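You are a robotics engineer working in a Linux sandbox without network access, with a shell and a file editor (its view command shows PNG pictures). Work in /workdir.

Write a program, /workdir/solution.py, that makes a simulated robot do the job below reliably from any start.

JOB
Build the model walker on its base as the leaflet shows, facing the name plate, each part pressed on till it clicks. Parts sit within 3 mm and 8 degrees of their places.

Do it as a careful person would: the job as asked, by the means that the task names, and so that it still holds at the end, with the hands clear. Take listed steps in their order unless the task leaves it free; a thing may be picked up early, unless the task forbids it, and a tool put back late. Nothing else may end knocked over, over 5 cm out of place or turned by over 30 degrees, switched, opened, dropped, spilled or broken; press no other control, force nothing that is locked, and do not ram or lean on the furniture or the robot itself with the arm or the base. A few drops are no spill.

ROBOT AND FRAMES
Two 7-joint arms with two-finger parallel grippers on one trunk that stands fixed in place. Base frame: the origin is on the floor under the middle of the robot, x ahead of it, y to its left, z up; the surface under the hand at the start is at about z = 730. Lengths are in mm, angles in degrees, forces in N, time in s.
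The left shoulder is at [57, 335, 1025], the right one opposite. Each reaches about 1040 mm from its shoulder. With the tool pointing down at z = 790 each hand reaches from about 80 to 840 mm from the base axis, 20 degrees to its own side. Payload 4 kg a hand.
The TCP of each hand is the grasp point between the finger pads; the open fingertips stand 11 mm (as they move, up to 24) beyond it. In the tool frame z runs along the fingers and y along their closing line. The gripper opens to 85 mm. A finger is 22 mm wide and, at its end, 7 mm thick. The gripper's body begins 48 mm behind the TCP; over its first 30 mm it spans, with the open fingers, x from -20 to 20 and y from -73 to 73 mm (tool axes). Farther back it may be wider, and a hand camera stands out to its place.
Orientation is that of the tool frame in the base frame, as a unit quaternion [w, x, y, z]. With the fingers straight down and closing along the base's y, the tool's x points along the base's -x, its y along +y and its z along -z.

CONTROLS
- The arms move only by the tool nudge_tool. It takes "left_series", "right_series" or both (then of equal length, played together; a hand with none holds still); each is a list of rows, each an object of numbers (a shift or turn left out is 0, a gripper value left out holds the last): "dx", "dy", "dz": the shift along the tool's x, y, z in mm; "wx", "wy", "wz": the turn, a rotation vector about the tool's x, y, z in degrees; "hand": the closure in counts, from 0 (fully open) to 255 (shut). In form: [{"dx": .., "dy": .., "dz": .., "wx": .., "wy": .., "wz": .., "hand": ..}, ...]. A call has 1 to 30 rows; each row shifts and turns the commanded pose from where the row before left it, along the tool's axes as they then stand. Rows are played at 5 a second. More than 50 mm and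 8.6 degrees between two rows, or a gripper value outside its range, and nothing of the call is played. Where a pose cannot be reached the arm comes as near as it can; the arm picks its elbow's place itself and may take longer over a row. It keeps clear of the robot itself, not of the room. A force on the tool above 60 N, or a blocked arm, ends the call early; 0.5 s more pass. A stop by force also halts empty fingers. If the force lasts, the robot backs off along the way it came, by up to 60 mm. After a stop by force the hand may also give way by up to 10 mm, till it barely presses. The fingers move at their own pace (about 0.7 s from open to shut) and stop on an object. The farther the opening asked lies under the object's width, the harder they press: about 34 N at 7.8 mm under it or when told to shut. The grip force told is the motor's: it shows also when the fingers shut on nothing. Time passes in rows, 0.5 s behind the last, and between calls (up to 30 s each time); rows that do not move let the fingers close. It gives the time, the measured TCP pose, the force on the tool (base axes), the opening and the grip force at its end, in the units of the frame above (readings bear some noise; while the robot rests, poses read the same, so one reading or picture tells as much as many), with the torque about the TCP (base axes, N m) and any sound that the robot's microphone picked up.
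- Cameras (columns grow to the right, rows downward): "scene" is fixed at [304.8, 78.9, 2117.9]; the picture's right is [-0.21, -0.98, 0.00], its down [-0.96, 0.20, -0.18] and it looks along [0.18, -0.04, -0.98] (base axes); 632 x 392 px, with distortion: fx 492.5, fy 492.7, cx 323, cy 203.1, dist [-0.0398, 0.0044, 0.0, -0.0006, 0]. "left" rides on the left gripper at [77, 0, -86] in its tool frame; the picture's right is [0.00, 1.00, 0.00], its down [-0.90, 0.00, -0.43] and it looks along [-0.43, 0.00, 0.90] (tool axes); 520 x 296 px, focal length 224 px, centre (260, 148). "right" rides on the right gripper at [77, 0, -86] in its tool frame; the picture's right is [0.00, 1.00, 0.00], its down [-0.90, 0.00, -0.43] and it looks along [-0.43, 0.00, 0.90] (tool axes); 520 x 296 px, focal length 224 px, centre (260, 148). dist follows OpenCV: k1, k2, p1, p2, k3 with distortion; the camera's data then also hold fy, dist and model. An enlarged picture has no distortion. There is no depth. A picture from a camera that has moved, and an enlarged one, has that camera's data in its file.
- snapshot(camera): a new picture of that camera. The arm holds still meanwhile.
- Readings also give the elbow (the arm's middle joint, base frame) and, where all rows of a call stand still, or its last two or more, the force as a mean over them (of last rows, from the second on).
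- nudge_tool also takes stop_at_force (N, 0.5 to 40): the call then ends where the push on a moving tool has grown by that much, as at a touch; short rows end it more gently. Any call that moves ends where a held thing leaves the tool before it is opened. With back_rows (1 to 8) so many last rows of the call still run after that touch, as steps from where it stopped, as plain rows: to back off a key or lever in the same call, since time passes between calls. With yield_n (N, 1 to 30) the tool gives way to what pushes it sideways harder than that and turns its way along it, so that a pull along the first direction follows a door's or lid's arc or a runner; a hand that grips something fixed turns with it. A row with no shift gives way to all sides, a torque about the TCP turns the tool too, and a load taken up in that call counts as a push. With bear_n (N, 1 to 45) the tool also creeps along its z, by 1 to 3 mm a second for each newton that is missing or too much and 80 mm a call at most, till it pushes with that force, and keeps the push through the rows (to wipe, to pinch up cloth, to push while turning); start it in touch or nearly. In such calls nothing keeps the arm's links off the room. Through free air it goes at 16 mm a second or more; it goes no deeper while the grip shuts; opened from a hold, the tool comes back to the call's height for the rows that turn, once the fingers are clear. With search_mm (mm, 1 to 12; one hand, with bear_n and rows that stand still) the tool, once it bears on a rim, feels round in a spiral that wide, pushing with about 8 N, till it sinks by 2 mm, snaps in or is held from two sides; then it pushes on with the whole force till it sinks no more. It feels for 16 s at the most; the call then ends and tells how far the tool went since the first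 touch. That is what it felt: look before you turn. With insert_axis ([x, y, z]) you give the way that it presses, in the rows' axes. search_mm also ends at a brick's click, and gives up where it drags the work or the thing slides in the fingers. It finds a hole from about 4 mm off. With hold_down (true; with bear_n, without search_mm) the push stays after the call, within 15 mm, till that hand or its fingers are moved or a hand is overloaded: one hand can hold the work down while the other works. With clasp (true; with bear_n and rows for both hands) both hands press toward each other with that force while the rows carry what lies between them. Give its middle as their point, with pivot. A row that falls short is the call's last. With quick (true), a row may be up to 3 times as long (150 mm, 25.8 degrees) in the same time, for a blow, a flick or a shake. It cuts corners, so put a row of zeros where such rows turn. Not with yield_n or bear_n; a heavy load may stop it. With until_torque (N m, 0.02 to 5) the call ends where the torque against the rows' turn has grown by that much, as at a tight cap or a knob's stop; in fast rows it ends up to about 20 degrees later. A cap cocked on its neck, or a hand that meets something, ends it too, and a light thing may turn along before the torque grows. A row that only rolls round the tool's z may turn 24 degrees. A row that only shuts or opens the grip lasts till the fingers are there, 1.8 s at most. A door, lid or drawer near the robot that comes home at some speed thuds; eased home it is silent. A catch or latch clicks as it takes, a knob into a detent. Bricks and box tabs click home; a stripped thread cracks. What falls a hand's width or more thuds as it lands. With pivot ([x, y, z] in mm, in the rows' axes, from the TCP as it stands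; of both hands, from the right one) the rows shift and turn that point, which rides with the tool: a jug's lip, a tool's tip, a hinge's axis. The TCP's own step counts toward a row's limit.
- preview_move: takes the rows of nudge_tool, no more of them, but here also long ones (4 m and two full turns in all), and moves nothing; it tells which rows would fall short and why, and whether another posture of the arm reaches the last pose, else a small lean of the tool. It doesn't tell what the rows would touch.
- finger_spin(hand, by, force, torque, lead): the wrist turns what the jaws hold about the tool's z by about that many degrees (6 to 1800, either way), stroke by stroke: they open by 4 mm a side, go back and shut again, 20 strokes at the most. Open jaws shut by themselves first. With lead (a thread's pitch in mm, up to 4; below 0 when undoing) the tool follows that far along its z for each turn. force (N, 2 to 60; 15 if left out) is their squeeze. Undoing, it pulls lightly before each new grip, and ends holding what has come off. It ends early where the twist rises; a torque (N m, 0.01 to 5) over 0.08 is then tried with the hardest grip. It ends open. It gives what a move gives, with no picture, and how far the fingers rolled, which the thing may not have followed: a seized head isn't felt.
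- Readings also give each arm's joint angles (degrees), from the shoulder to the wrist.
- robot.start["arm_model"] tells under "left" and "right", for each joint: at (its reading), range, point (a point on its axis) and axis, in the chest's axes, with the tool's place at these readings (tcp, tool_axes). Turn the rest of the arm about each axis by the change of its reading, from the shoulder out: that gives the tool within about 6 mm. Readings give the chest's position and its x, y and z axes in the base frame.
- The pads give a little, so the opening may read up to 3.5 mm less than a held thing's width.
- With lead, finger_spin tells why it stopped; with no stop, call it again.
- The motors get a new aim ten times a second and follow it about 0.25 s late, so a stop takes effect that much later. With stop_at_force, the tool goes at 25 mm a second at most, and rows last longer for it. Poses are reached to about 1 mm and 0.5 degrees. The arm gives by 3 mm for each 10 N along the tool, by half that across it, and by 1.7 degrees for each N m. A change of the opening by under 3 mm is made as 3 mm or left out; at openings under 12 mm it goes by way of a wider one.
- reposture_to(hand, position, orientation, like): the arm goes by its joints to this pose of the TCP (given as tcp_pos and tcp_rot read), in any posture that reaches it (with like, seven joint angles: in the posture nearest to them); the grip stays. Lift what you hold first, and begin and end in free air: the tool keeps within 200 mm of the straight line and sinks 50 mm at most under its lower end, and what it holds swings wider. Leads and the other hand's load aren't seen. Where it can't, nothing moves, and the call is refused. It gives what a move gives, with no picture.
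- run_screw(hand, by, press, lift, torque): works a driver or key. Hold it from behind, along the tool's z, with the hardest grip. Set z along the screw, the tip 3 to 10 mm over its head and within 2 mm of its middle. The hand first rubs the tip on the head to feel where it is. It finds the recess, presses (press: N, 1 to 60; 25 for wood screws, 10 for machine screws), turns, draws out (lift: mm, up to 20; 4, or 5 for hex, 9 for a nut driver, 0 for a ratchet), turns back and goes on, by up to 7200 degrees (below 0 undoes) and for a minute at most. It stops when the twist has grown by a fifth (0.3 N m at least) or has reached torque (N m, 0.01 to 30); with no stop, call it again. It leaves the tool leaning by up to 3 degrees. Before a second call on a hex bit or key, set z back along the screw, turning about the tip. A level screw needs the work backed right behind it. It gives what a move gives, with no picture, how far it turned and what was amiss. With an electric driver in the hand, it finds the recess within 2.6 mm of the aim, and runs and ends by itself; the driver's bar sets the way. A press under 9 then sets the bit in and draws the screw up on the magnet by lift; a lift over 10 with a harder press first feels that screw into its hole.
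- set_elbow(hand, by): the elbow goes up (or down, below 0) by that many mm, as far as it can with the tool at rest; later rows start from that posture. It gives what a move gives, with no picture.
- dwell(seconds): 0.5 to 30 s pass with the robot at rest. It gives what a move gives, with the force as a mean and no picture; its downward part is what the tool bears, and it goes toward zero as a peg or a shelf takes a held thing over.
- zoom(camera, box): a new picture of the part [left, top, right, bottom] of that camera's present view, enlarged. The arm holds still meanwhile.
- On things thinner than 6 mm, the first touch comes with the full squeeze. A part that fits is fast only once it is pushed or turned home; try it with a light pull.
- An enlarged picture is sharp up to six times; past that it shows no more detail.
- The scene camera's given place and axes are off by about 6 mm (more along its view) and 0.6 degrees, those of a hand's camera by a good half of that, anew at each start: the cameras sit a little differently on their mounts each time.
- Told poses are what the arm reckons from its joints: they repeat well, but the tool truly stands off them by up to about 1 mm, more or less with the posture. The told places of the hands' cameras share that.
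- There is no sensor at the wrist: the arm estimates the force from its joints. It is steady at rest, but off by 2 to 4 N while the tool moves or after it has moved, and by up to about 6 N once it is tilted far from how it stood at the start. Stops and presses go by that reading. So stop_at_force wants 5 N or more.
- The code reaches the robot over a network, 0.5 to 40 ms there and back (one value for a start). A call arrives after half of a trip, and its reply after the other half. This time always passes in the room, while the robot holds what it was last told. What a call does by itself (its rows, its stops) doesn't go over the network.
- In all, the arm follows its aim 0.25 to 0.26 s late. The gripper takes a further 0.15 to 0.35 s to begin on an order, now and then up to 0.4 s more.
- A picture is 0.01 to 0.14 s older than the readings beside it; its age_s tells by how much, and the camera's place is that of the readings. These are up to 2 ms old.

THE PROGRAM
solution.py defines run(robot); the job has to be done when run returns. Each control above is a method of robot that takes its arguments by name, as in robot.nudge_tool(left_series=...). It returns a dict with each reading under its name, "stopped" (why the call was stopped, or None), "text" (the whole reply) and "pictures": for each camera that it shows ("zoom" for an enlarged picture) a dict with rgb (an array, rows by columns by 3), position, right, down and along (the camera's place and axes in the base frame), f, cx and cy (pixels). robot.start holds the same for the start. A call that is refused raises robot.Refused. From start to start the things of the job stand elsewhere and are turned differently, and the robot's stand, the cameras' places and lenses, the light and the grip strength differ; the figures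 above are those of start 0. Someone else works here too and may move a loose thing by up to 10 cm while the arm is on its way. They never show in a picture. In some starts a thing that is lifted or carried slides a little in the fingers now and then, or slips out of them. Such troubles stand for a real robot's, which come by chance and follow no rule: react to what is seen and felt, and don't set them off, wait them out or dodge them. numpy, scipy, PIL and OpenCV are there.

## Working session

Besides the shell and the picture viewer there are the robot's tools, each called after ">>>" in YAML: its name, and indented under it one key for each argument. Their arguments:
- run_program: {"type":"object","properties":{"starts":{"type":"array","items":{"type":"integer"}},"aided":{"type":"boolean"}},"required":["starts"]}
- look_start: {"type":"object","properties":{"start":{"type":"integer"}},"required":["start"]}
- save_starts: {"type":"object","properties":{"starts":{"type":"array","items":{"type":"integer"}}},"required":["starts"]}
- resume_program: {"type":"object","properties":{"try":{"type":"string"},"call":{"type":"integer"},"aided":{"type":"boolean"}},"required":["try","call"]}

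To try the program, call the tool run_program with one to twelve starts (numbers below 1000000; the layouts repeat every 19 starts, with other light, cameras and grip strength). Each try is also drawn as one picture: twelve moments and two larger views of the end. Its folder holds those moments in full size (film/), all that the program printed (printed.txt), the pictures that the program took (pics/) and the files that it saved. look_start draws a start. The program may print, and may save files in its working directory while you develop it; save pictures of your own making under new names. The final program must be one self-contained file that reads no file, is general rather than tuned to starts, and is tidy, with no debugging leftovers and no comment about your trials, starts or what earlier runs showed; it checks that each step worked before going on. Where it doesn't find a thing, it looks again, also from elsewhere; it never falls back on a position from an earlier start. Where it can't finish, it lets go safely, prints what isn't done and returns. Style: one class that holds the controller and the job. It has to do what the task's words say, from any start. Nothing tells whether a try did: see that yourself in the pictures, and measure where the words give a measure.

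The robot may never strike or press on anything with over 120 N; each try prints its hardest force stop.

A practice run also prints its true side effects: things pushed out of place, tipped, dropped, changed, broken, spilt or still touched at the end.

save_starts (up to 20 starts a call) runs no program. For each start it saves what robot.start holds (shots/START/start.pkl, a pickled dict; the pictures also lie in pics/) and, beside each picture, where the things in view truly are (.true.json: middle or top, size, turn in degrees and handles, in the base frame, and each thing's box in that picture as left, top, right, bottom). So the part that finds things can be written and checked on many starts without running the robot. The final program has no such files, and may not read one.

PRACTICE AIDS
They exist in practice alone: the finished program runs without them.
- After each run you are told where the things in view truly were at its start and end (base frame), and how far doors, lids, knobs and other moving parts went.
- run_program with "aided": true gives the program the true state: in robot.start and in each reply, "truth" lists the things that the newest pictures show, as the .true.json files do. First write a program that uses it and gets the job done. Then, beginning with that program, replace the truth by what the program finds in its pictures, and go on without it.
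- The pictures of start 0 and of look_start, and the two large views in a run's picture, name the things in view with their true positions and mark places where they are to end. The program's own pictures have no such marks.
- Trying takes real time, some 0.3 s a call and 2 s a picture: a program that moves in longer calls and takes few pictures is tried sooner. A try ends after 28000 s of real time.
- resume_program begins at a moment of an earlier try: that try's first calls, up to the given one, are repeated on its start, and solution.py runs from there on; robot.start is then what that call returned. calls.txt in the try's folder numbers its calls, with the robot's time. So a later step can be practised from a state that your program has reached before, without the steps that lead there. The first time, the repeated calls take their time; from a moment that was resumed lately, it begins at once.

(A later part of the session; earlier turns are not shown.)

```bash
cd /workdir/dev; wc -l src/*; cat src/a_geometry.py src/b_vision.py
```

```text
  273 src/a_geometry.py
  268 src/b_vision.py
  168 src/c_motion.py
  478 src/d_job.py
  338 src/e_exec.py
 1525 total
"""Build the model walker on its base: legs, hip, torso, arms and head, each pressed on till it clicks.

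The parts are known by their shapes. They are found in the pictures by their outlines and then measured
by fitting their edges. A planner picks hand and grip, and sets a part down in between where no single
grip suits both the way it lies and its seat. Poses are 4 x 4 matrices, in mm; angles are in degrees.
"""
from types import SimpleNamespace as Record

import cv2
import numpy as np
from numpy.linalg import inv, norm
from scipy.spatial import ConvexHull
from scipy.spatial.transform import Rotation

TABLE = 730.0
HANDS = ("left", "right")


# ---------------------------------------------------------------- poses

def unit(v):
    return v / (norm(v, axis=-1, keepdims=True) + 1e-12)


def dot(a, b):
    return (a * b).sum(-1)


def frame(place=(0, 0, 0), axes=np.eye(3)):
    pose = np.eye(4)
    pose[:3, :3], pose[:3, 3] = axes, place
    return pose


def shift(x=0.0, y=0.0, z=0.0):
    return frame((x, y, z))


def turn(axis, angle):
    return frame(axes=Rotation.from_euler(axis, angle, degrees=True).as_matrix())


def twist(step):
    """The pose made by a shift and a rotation vector."""
    return frame(step[:3], Rotation.from_rotvec(step[3:], degrees=True).as_matrix())


def untwist(pose):
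    return np.r_[pose[:3, 3], Rotation.from_matrix(pose[:3, :3]).as_rotvec(degrees=True)]


def swing(a, b):
    """The least rotation that takes direction a to direction b."""
    return frame(axes=Rotation.align_vectors([b], [a])[0].as_matrix())


def apply(pose, points):
    return np.asarray(points) @ np.swapaxes(pose[..., :3, :3], -1, -2) + (
        pose[..., None, :3, 3] if pose.ndim > 2 else pose[:3, 3])


def apart(a, b, point=(0, 0, 0)):
    """How far two poses differ: mm at the given point, and degrees."""
    return norm(apply(a, point) - apply(b, point)), norm(untwist(inv(a) @ b)[3:])


def line(a, b, stride=30.0, swerve=8.0):
    """Poses in even steps from a (left out) to b."""
    step = untwist(inv(a) @ b)
    count = int(max(norm(step[:3]) / stride, norm(step[3:]) / swerve)) + 1
    return [a @ twist(step * (i + 1) / count) for i in range(count)]


# ---------------------------------------------------------------- shapes

BACKGROUND, TAN, ORANGE, TEAL, DARK, SOIL, YELLOW, BLACK, HOLLOW, FINGER = range(10)
RGB = np.array([[82, 82, 82], [190, 158, 100], [190, 85, 36], [25, 110, 135], [55, 55, 55], [172, 128, 80],
                [160, 135, 30], [25, 25, 25], [70, 55, 30], [40, 40, 40]], float)


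def solid(colour, rings, bevel=0.0):
    """A convex body whose corners lie on rings of equal length."""
    count, size = np.shape(rings)[:2]
    corners = np.array(rings, float).reshape(-1, 3)
    faces = [[r * size + i, r * size + (i + 1) % size, (r + 1) * size + (i + 1) % size, (r + 1) * size + i]
             for r in range(count - 1) for i in range(size)]
    faces += [list(range(size)), list(range((count - 1) * size, count * size))]
    middle = corners.mean(0)
    centres = np.array([corners[f].mean(0) for f in faces])
    normals = unit(np.array([np.cross(corners[f[len(f) // 2]] - corners[f[0]],
                                      corners[f[-(len(f) // 4)]] - corners[f[len(f) // 4]]) for f in faces]))
    normals *= np.sign(dot(centres - middle, normals))[:, None]
    sides = {}
    for number, face in enumerate(faces):
        for ends in zip(face, face[1:] + face[:1]):
            sides.setdefault(tuple(sorted(ends)), []).append(number)
    return Record(colour=colour, corners=corners, faces=faces, normals=normals, offsets=dot(normals, centres),
                  edges=np.array([[*ends, *pair] for ends, pair in sides.items()]), bevel=bevel, trim=False,
                  middle=middle, radius=norm(corners - middle, axis=1).max())


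def loft(colour, *levels, bevel=0.0):
    """A body through level rectangles, each given as z, middle x, middle y, width and depth."""
    return solid(colour, [[[x + a * w / 2, y + b * d / 2, z] for a, b in ((-1, -1), (1, -1), (1, 1), (-1, 1))]
                          for z, x, y, w, d in levels], bevel)


def box(colour, xs, ys, zs, bevel=1.0):
    return loft(colour, *[(z, np.mean(xs), np.mean(ys), np.ptp(xs), np.ptp(ys)) for z in zs], bevel=bevel)


def drum(colour, axis, centre, *levels, sides=12):
    """A round body along axis 0, 1 or 2; each level is a place on that axis and a radius."""
    angles = np.arange(sides) * 2 * np.pi / sides
    return solid(colour, [np.roll(np.c_[centre[0] + r * np.cos(angles), centre[1] + r * np.sin(angles),
                                        np.full(sides, at)], axis + 1, 1) for at, r in levels])


def peg(x, y, z, width=8.0, height=9.0):
    return loft(DARK, (z, x, y, width, width), (z + height - 2, x, y, width, width),
                (z + height, x, y, width - 2.3, width - 2.3))


def trim(body):
    """Mark a body as ornament: it is seen, but bears nothing."""
    body.trim = True
    return body


def socket(x, width):
    return trim(box(HOLLOW, (x - width / 2, x + width / 2), (-width / 2, width / 2), (-0.03, 0.7), 0))


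def skin_of(bodies, pitch=1.0):
    """Points all over the outside of the bodies, and their colours."""
    points, colours = [], []
    for body in bodies:
        for face, normal in zip(body.faces, body.normals):
            ring = body.corners[face]
            first = unit(ring[1] - ring[0])
            axes = np.array([first, np.cross(normal, first)])
            flat = (ring - ring[0]) @ axes.T
            ticks = [np.linspace(low, high, int((high - low) / pitch) + 2)
                     for low, high in zip(flat.min(0), flat.max(0))]
            grid = ring[0] + np.stack(np.meshgrid(*ticks), -1).reshape(-1, 2) @ axes
            grid = grid[(grid @ body.normals.T - body.offsets).max(1) < 0.3]
            points.append(grid)
            colours.append(np.full(len(grid), body.colour))
    points, colours = np.vstack(points), np.concatenate(colours)
    outside = np.all([(points @ b.normals.T - b.offsets).max(1) > -0.02 - 0.3 * (colours == b.colour)
                      for b in bodies], 0)
    return points[outside], colours[outside]


def edges_of(bodies, pitch=1.7):
    """Samples along all edges: the axis of the rounding, its way, both faces' normals and its radius."""
    rows = []
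    for body in bodies:
        for a, b, left, right in body.edges:
            start, span = body.corners[a], body.corners[b] - body.corners[a]
            one, two = body.normals[left], body.normals[right]
            count = max(1, int((norm(span) - 2 * body.bevel) / pitch))
            core = start + np.outer(np.arange(1, count + 1) / (count + 1), span)
            core -= body.bevel * (one + two) / (1 + one @ two)
            rows.append(np.c_[core, np.tile(np.r_[unit(span), one, two, body.bevel], (count, 1))])
    return np.vstack(rows)


def rests_of(corners, centre):
    """The ways a shape lies stably on a level top at z = 0, with its centre over the origin."""
    found = []
    for up in -ConvexHull(corners).equations[:, :3]:
        pose = swing(up, (0, 0, 1)) @ frame(-centre)
        points = apply(pose, corners)
        low = points[:, 2].min()
        foot = cv2.convexHull(points[points[:, 2] < low + 0.4, :2].astype(np.float32))
        found.append((cv2.pointPolygonTest(foot, (0, 0), True), shift(z=-low) @ pose))
    rests = []
    for margin, pose in sorted(found, key=lambda item: -item[0]):
        if margin > 0.5 and all(pose[2, :3] @ other[2, :3] < 0.985 for other in rests):
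            rests.append(pose)
    return rests


def part(bodies, seat=(0, 0, 0), parents=(), pinches=(), beside=(), laid=(0, 0, 1), hover=(0, 0, 16), peg_height=9.0,
         most=26.0):
    """A part of the kit, with its origin at the mouth of its socket and the walker's axes.

    seat: its origin on the finished walker; parents: the parts it is pressed onto; pinches: pairs of
    faces to hold it by, as axis, middle and width; beside: other parts to keep in view at its joint;
    laid: the side that is up when it is laid out; hover: where it waits, from its seat, before it is
    pressed on; most: the hardest push that the joints under it bear.
    """
    firm = [body for body in bodies if not body.trim]
    corners = np.vstack([body.corners for body in firm])
    centre = np.average([body.middle for body in firm], 0, [ConvexHull(body.corners).volume for body in firm])
    rests = sorted(rests_of(corners, centre), key=lambda rest: -rest[2, :3] @ laid)
    skin, colours = skin_of(bodies)
    return Record(bodies=bodies, corners=corners, centre=centre, rests=rests, skin=skin, colours=colours,
                  shell=skin_of(firm)[0], edges=edges_of(bodies), radius=norm(corners - centre, axis=1).max(),
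                  seat=shift(*seat), parents=parents, pinches=pinches, beside=beside, hover=shift(*hover),
                  peg_height=peg_height, most=most,
                  crown=corners[corners[:, 2] > corners[:, 2].max() - 0.5].mean(0))


def leg(seat, knee, top, *extra):
    bodies = [box(TAN, (-11.9, 11.9), (-12, 19.2), (0, 13)),
              solid(DARK, [[[-w, y, 0], [w, y, 0], [w, y, h], [-w, y, h]]
                           for w, y, h in ((11.9, -12, 13), (11.7, -22.8, 3.9))]),
              loft(TAN, (13, 0, 2.1, 13, 14), (38.1, 0, knee, 15.9, 19), bevel=0.2),
              loft(TAN, (38.1, 0, knee, 12.7, 14.1), (60.1, 0, top, 16, 17.6), bevel=0.2),
              box(DARK, (-8.5, 8.5), (top - 9, top + 9), (60.1, 70.2)), peg(0, top, 70.2),
              trim(drum(DARK, 0, (2, 16), (-7.6, 4.5), (7.6, 4.5))),
              trim(drum(DARK, 0, (knee, 38.2), (-8.7, 6), (8.7, 6))), socket(0, 10), *extra]
    return part(bodies, seat, ("base",), [("x", (0, top, 65), 17), ("y", (0, top, 65), 18)], laid=(1, 0, 0))


def arm(side, *tool):
    bodies = [box(ORANGE, (-7.05, 7.05), (-11, 11), (0, 14)),
              box(TAN, (side * 7.6, side * 20.8), (-8.1, 8.1), (-29, 11.8)),
              box(TAN, (side * 7.55, side * 26.55), (-28.1, 12.9), (-44.3, -28.3)),
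              trim(drum(DARK, 0, (0, 3.8), (side * 19.6, 5.5), (side * 21.6, 5.5))),
              trim(drum(DARK, 0, (3, -36.4), (side * 25.1, 5.5), (side * 27.1, 5.5))), socket(0, 8), *tool]
    pinches = [("y", (0, 0, 7), 22), ("x", (side * 6.9, 0, 6), 27.9), ("x", (side * 17, -8, -36), 19)]
    return part(bodies, (side * 32, 0, 128), ("torso",), pinches, ("hip",), laid=(1, 0, 0),
                hover=(side * 12, 0, 15), peg_height=7.0, most=18.0)


def kit():
    """The parts in the leaflet's order. The walker faces -y, where the base has its name plate."""
    return {
        "base": part([drum(BLACK, 2, (0, 0), (0, 62.3), (13, 58), sides=48),
                      drum(SOIL, 2, (0, 0), (12, 56), (14, 56), sides=48),
                      box(ORANGE, (-20.2, 20.2), (-62.9, -57.9), (1.8, 12), 0.5),
                      peg(-21, -12, 14, 7.8, 8.8), peg(21, 12, 14, 7.8, 8.8)]),
        "bent leg": leg((-21, -12, 14), -8.1, 11.9, box(ORANGE, (-7.1, 7.1), (-20.2, -16.1), (32.1, 45.1))),
        "straight leg": leg((21, 12, 14), -5, -12),
        "hip": part([box(TAN, (-31.1, 31.1), (-12, 12), (0, 16)), box(ORANGE, (-10, 10), (-15.6, -12), (1.2, 15.2)),
                     peg(0, 0, 16, 10), socket(-21, 10), socket(21, 10)],
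                    (0, 0, 84), ("bent leg", "straight leg"), [("y", (0, -1.8, 8), 27.6), ("x", (0, 0, 8), 62.2)]),
        "torso": part([box(DARK, (-16.1, 16.1), (-12.7, 12.7), (0, 12.2)),
                       loft(TAN, (12.2, 0, 0, 38.9, 30.3), (20.6, 0, -1.6, 48.2, 35.3), (35.9, 0, -1.6, 48.2, 35.3),
                            (42, 0, 0.8, 42.7, 30.7), bevel=1),
                       box(DARK, (-15, 15), (16, 23.8), (13.9, 38)), peg(0, 0, 42),
                       trim(box(ORANGE, (-20.1, 4.8), (-19.3, -18.3), (21.4, 34.5), 0)),
                       *[box(DARK, (side * 23, side * 38.1), (-8, 8), (18, 28)) for side in (-1, 1)],
                       *[peg(side * 32, 0, 28, 6, 7) for side in (-1, 1)], socket(0, 12)],
                      (0, 0, 100), ("hip",), [("y", (0, 2.3, 28), 43.1), ("x", (0, 0, 23), 76.2)],
                      ("bent leg", "straight leg")),
        "claw arm": arm(-1, *[box(DARK, (x - 2, x + 2), (-42.2, -28.1), (-41.1, -31.4), 0.5) for x in (-23.7, -10.4)]),
        "lamp arm": arm(1, drum(DARK, 1, (-36.3, 17.05), (-36.8, 6.5), (-28.1, 6.1)),
                        trim(drum(YELLOW, 1, (-36.3, 17.05), (-37.1, 6.2), (-36.8, 6.2)))),
        "head": part([box(TAN, (-13, 13), (-13, 13), (0, 13.3)),
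                      loft(TAN, (13.3, 0, 0, 26, 26), (21, 0, 1.9, 20.6, 18.7), bevel=1),
                      box(TEAL, (-10.5, 10.5), (-15, -13), (4.4, 11.4), 0.7), socket(0, 10)],
                     (0, 0, 142), ("torso",), [("x", (0, 0, 7), 26), ("y", (0, -1, 8), 28)],
                     ("claw arm", "lamp arm")),
    }


def joined(parts):
    """The shape of the given parts on their seats."""
    bodies = []
    for piece in parts:
        place = piece.seat[:3, 3]
        bodies += [Record(**{**vars(body), "corners": body.corners + place, "middle": body.middle + place,
                             "offsets": body.offsets + body.normals @ place}) for body in piece.bodies]
    whole = {key: np.vstack([apply(piece.seat, getattr(piece, key)) for piece in parts])
             for key in ("corners", "skin", "shell")}
    return Record(bodies=bodies, edges=edges_of(bodies), centre=parts[-1].seat[:3, 3] * (0, 0, 1),
                  colours=np.concatenate([piece.colours for piece in parts]), rests=[np.eye(4)], **whole)


# ---------------------------------------------------------------- seeing

OPPONENT = np.array([[0.117, 0.117, 0.117], [0.7, 0, -0.7], [0.4, -0.8, 0.4]])
TINTS = np.zeros((len(RGB), 4), np.float32)
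TINTS[[TAN, YELLOW], 0], TINTS[SOIL, 1], TINTS[ORANGE, 2], TINTS[TEAL, 3] = 1, 1, 1.4, 1.8
SOIL_HUE = 0.495
LIKELY, SURE = 0.95, 1.15
ON_TABLE = np.array([20, 20, 0.7, 0.7, 0.7, 20])
IN_FINGERS = np.array([4, 0.8, 4, 1.2, 10, 1.2])
HELD_FAST = np.array([3, 3, 0.02, 0.05, 0.05, 0.1])
IN_JOINT = np.array([3, 3, 0.02, 1, 1, 1])
ANYHOW = np.array([10, 10, 4, 12, 12, 20])


def white_balance(rgb):
    """Gains that make the picture's dull mid-tones grey."""
    pixels = cv2.blur(rgb.astype(np.float32), (3, 3)).reshape(-1, 3)
    gains = np.ones(3)
    for spread in (0.14, 0.07, 0.04):
        share = pixels * gains / ((pixels * gains).sum(1, keepdims=True) + 1)
        dull = (np.ptp(share, axis=1) < spread) & (pixels.mean(1) > 35) & (pixels.max(1) < 240)
        if dull.sum() > 500:
            grey = np.median(pixels[dull] / pixels[dull].mean(1, keepdims=True), 0)
            gains = 1 / grey
    return gains


def camera_pose(picture):
    u, _, v = np.linalg.svd(np.array([picture["right"], picture["down"], picture["along"]]).T)
    return frame(picture["position"], u @ v)


def hue_of(rgb):
    """From about 0.36 for the parts' tan to 0.68 for their orange."""
    return (rgb[..., 0] - rgb[..., 1]) / np.maximum(rgb[..., 0] - rgb[..., 2], 1)


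def develop(picture, camera):
    """A view: the camera's pose and lens, opponent colours for edges, and each pixel's share in the kit's tints."""
    rgb = (cv2.GaussianBlur(picture["rgb"].astype(np.float32), (0, 0), 0.8) * camera.gains).astype(np.float32)
    red, green, blue = np.moveaxis(rgb / (rgb.sum(2, keepdims=True) + 25), 2, 0)
    warm = np.clip((red - blue - 0.055) / 0.06, 0, 1)
    redder, orange = [np.clip((hue_of(rgb) - start) / 0.06, 0, 1) for start in (0.42, 0.55)]
    teal = np.clip((blue - red - 0.03) / 0.07, 0, 1) * (blue > 0.9 * green)
    tints = np.dstack([warm * (1 - redder), warm * (redder - orange), warm * orange, teal]) * TINTS.max(0)
    return Record(pose=camera_pose(picture) @ camera.correction, f=picture["f"], rgb=rgb, tints=tints,
                  middle=np.array([picture["cx"], picture["cy"]]) - 0.5, size=np.array(rgb.shape[1::-1]),
                  shades=(rgb @ OPPONENT.T).astype(np.float32), hiding=[])


def project(view, points):
    local = apply(inv(view.pose), points)
    return local[..., :2] / np.maximum(local[..., 2:], 1) * view.f + view.middle


def rays_through(view, pixels):
    flat = (pixels - view.middle) / view.f
    return unit(np.concatenate([flat, np.ones(flat.shape[:-1] + (1,))], -1)) @ view.pose[:3, :3].T


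def sight_axes(view, point):
    """Axes whose z runs along the line of sight to a point."""
    return swing((0, 0, 1), unit(point - view.pose[:3, 3]))


def sample(image, pixels):
    return cv2.remap(image, pixels.astype(np.float32), None, cv2.INTER_LINEAR)


def in_picture(view, pixels, border=0):
    return ((pixels >= border) & (pixels <= view.size - 1 - border)).all(-1)


def cast(things, eye, rays, inset=0.0):
    """For each ray the depth, the colour and the number of the first of the things (shape, pose) that it meets."""
    depth, colour, owner = np.full(len(rays), np.inf), np.zeros(len(rays), int), np.full(len(rays), -1)
    for number, (shape, pose) in enumerate(things):
        origin, ways = apply(inv(pose), eye), rays @ pose[:3, :3]
        for body in shape.bodies:
            to = body.middle - origin
            near = np.nonzero(to @ to - (ways @ to) ** 2 < body.radius ** 2)[0]
            slope = ways[near] @ body.normals.T + 1e-12
            at = (body.offsets - inset - body.normals @ origin) / slope
            enter, leave = np.where(slope < 0, at, -np.inf).max(1), np.where(slope > 0, at, np.inf).min(1)
            hit = (enter < leave) & (enter > 0) & (enter < depth[near])
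            depth[near[hit]], colour[near[hit]], owner[near[hit]] = enter[hit], body.colour, number
    return depth, colour, owner


def visible_edges(view, shape, pose, others):
    """The shape's edge samples that the view shows, in the shape's frame, with the colour step due across each."""
    eye = view.pose[:3, 3]
    core, along, one, two, bevel = np.split(shape.edges, [3, 6, 9, 12], 1)
    sight = core - apply(inv(pose), eye)
    front_one, front_two = dot(sight, one) < 0, dot(sight, two) < 0
    across = unit(np.cross(sight, along))
    across *= np.sign(dot(across, one + two))[:, None]
    rim = front_one ^ front_two
    points = core + bevel * np.where(rim[:, None], across, unit(one + two))
    keep = rim | (front_one & front_two & (dot(one, two) < 0.9))
    keep &= in_picture(view, project(view, apply(pose, points)), 5) & (abs(dot(unit(sight), along)) < 0.97)
    points, across, along = points[keep], across[keep], along[keep]
    things = [(shape, pose), *others, *view.hiding]
    sight = apply(pose, points) - eye
    keep = cast(things, eye, unit(sight), 0.3)[0] > norm(sight, axis=1) - 0.5
    points, across, along = points[keep], across[keep], along[keep]
    inner, outer = [cast(things, eye, unit(apply(pose, points + side * across) - eye))[1] for side in (-0.8, 0.8)]
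    keep = (inner != FINGER) & (outer != FINGER)
    step = (RGB[outer] - RGB[inner])[keep] @ OPPONENT.T
    coloured = norm(step[:, 1:], axis=1) > 20
    return Record(points=points[keep], across=across[keep], along=along[keep], step=unit(step), coloured=coloured,
                  worth=np.where(coloured, 1, np.where(inner == outer, 0.3, 0.5)[keep]))


def match_edges(view, edges, pose, reach):
    """For each edge sample: its place, its cross direction, how far across it the picture's edge lies, and a weight."""
    points, across, along = apply(pose, edges.points), edges.across @ pose[:3, :3].T, edges.along @ pose[:3, :3].T
    pixel = apply(inv(view.pose), points)[:, 2].mean() / view.f
    half = int(max(2, reach / pixel))
    ticks = np.arange(-half - 2, half + 3) * pixel
    probes = points[:, None] + across[:, None] * ticks[:, None]
    profile = np.mean([sample(view.shades, project(view, probes + side * along[:, None]))
                       for side in (-0.6, 0, 0.6)], 0)
    slope = (profile[:, 2:] - profile[:, :-2]) / 2
    answer = np.where(edges.coloured[:, None], dot(slope, edges.step[:, None]), 2 * abs(slope[..., 0]))
    before, here, after = answer[:, :-2], answer[:, 1:-1], answer[:, 2:]
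    peaks = np.where((here >= after) & (here > before), here, 0) * np.exp(-(ticks[2:-2] / (half * pixel)) ** 2)
    best = np.arange(len(points)), peaks.argmax(1)
    bend = np.minimum(before[best] - 2 * here[best] + after[best], -1e-6)
    offset = ticks[2:-2][best[1]] + pixel * np.clip((before[best] - after[best]) / (2 * bend), -0.5, 0.5)
    strength = np.clip((here[best] - 0.7) / np.where(edges.coloured, 3.5, 2.5), 0, 1) * (peaks[best] > 0)
    return points, across, offset, edges.worth * strength


def lever(axes, points, across):
    """How far a small twist about the given axes moves the points along their cross directions."""
    across = across @ axes[:3, :3]
    return np.c_[across, np.radians(np.cross(apply(inv(axes), points), across))]


def fit(views, shape, pose, spread, axes=np.eye(4), others=(), reaches=(4, 2, 1), mount=None):
    """Refine a pose by the edges in the views; return it with the share of edges that then agree.

    spread is how far the given pose may be off, along and about the given axes. With mount, how far
    the camera's place on the hand may be off, that place is refined too and written into the views.
    """
    axes = frame(apply(pose, shape.centre), axes[:3, :3])
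    first, cameras, total, agree = pose, [view.pose for view in views], np.zeros(12), 0.0
    prior = 1 / np.r_[spread, np.full(6, 1e-4) if mount is None else mount] ** 2
    for reach in reaches:
        seen = [visible_edges(view, shape, pose, others) for view in views]
        if min(len(edges.points) for edges in seen) < 12:
            return pose, 0.0
        for _ in range(3):
            matrix, vector, shares = np.diag(prior), -prior * total, []
            for view, edges in zip(views, seen):
                points, across, offset, weight = match_edges(view, edges, pose, reach)
                shares.append((weight * np.exp(-(offset / 0.6) ** 2)).sum() / edges.worth.sum())
                weight = weight / (1 + (offset / (0.3 * reach)) ** 2) / (0.4 * reach) ** 2
                rows = np.c_[lever(axes, points, across), -lever(view.pose, points, across)]
                matrix, vector = matrix + rows.T @ (rows * weight[:, None]), vector + rows.T @ (weight * offset)
            total = total + np.linalg.solve(matrix, vector)
            pose, agree = axes @ twist(total[:6]) @ inv(axes) @ first, min(shares)
            if mount is not None:
                for view, camera in zip(views, cameras):
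                    view.pose = camera @ twist(total[6:])
    return pose, agree


def overlap(view, shape, pose, others=()):
    """How well the colours in and closely round the shape agree with the view, from 0 to 1."""
    outline = project(view, apply(pose, shape.corners))
    low, high = outline.min(0), outline.max(0)
    rim = 0.06 * (high - low).max()
    pixels = np.stack(np.meshgrid(*np.linspace(low - rim, high + rim, 72).T), -1)
    rays = rays_through(view, pixels).reshape(-1, 3)
    _, colour, owner = cast([(shape, pose), *others, *view.hiding], view.pose[:3, 3], rays)
    own = (owner == 0).reshape(72, 72)
    near = cv2.dilate(own.astype(np.uint8), np.ones((7, 7))).ravel() > 0
    counted = near & (colour != FINGER) & (colour != HOLLOW) & in_picture(view, pixels).ravel()
    counted &= (owner <= 0) | ~TINTS[colour].any(1)
    due, seen = TINTS[colour[counted]], sample(view.tints, pixels).reshape(-1, 4)[counted]
    return 2 * (due * seen).sum() / ((due ** 2).sum() + (seen ** 2).sum() + 30)


def without(view, things):
    """The view with the tints of known things blanked, but for the base's soil."""
    mask = np.zeros(view.size[::-1], np.uint8)
    for shape, pose in things:
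        for body in shape.bodies:
            if body.colour != SOIL and TINTS[body.colour].any():
                grown = body.middle + (body.corners - body.middle) * (1 + 2.5 / body.radius)
                outline = np.clip(project(view, apply(pose, grown)), -3000, 3000).astype(np.int32)
                cv2.fillConvexPoly(mask, cv2.convexHull(outline), 1)
    return Record(**{**vars(view), "tints": view.tints * (mask == 0)[..., None]})


def level_grid(low, count, level, cell):
    xs, ys = np.meshgrid(low[0] + cell * np.arange(count[0]), low[1] + cell * np.arange(count[1]))
    return np.dstack([xs, ys, np.full_like(xs, level)])


def from_above(views, grid):
    """The views' tints on a level grid."""
    total, count = 0, 1e-6
    for view in views:
        pixels = project(view, grid)
        shown = in_picture(view, pixels)[..., None]
        total, count = total + sample(view.tints, pixels) * shown, count + shown
    return (total / count).astype(np.float32)


def blobs(views, low, high, tints, cell=2.0):
    """Middle and area of each patch of the given tints between two corners of the table."""
    grid = level_grid(low, (np.subtract(high, low) / cell).astype(int), TABLE + 15, cell)
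    mask = (from_above(views, grid) @ tints > 0.5).astype(np.uint8)
    _, _, stats, middles = cv2.connectedComponentsWithStats(cv2.morphologyEx(mask, cv2.MORPH_CLOSE, np.ones((5, 5))))
    return [(low + cell * middle, area * cell ** 2)
            for middle, area in zip(middles[1:], stats[1:, cv2.CC_STAT_AREA]) if area * cell ** 2 > 200]


def leaflet_foot(views, things):
    """Where the leaflet stands behind the things, by the lower edge of its pictures: y span, x midway, and slope."""
    points = np.vstack([apply(pose, shape.corners)[:, :2] for shape, pose in things])
    grid = level_grid((points.min(0) + points.max(0)) / 2 + (120, -230), (130, 230), TABLE, 2.0)
    printed = from_above(views, grid) @ (1, 1, 1, 0) > 0.3
    for shape, pose in things:
        outline = project(views[0], apply(pose, shape.corners)).astype(np.float32)
        middle, radius = cv2.minEnclosingCircle(outline)
        printed &= norm(project(views[0], grid) - middle, axis=2) > 1.25 * radius
    xs, ys = grid[cv2.morphologyEx(printed.astype(np.uint8), cv2.MORPH_OPEN, np.ones((3, 3))) > 0][:, :2].T
    if len(xs) < 500:
        return None
    span = np.array([ys.min(), ys.max()])
    x, slope = max((np.percentile(xs - slope * (ys - span.mean()), 0.3), slope) for slope in np.arange(-0.2, 0.2, 0.01))
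    return Record(span=span, x=x - 20, slope=slope)


def search(views, shape, rests, spot, radius, floor=TABLE, cell=1.5):
    """Poses of a shape near a spot whose outline suits views from one place: (score, pose), the best first."""
    eye, level, found = views[0].pose[:3, 3], floor + apply(rests[0], shape.centre)[2], []
    pad = int(radius / cell)
    for rest in rests:
        order = np.argsort(apply(rest, shape.skin)[:, 2])
        poses = np.array([shift(*spot, floor) @ turn("z", yaw) @ rest for yaw in range(0, 360, 10)])
        sight = apply(poses, shape.skin[order]) - eye
        if sight[..., 2].max() > -15:
            continue
        flat = eye[:2] + sight[..., :2] * (level - eye[2]) / sight[..., 2:]
        low = flat.min((0, 1)) - 6 * cell
        cells = np.rint((flat - low) / cell).astype(int)
        count = cells.max((0, 1)) + 7
        image = from_above(views, level_grid(low - pad * cell, count + 2 * pad, level, cell))
        energy, scores = (image ** 2) @ TINTS[shape.colours].any(0).astype(np.float32), []
        for pose, (columns, rows) in zip(poses, np.swapaxes(cells, 1, 2)):
            colours = np.zeros(count[::-1], np.uint8)
            colours[rows, columns] = shape.colours[order]
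            colours = np.where(colours, colours, cv2.morphologyEx(colours, cv2.MORPH_CLOSE, np.ones((3, 3))))
            due = cv2.GaussianBlur(TINTS[colours], (0, 0), 0.6)
            near = cv2.dilate((colours > 0).astype(np.float32), np.ones((11, 11)))
            score = 2 * cv2.matchTemplate(image, due, cv2.TM_CCORR) / (
                (due ** 2).sum() + cv2.matchTemplate(energy, near, cv2.TM_CCORR))
            _, best, _, place = cv2.minMaxLoc(score)
            scores.append((best, shift(*(np.array(place) - pad) * cell) @ pose))
        found += [scores[i - 1] for i in range(len(scores)) if scores[i - 2][0] <= scores[i - 1][0] >= scores[i][0]]
    return sorted(found, key=lambda item: -item[0])
```

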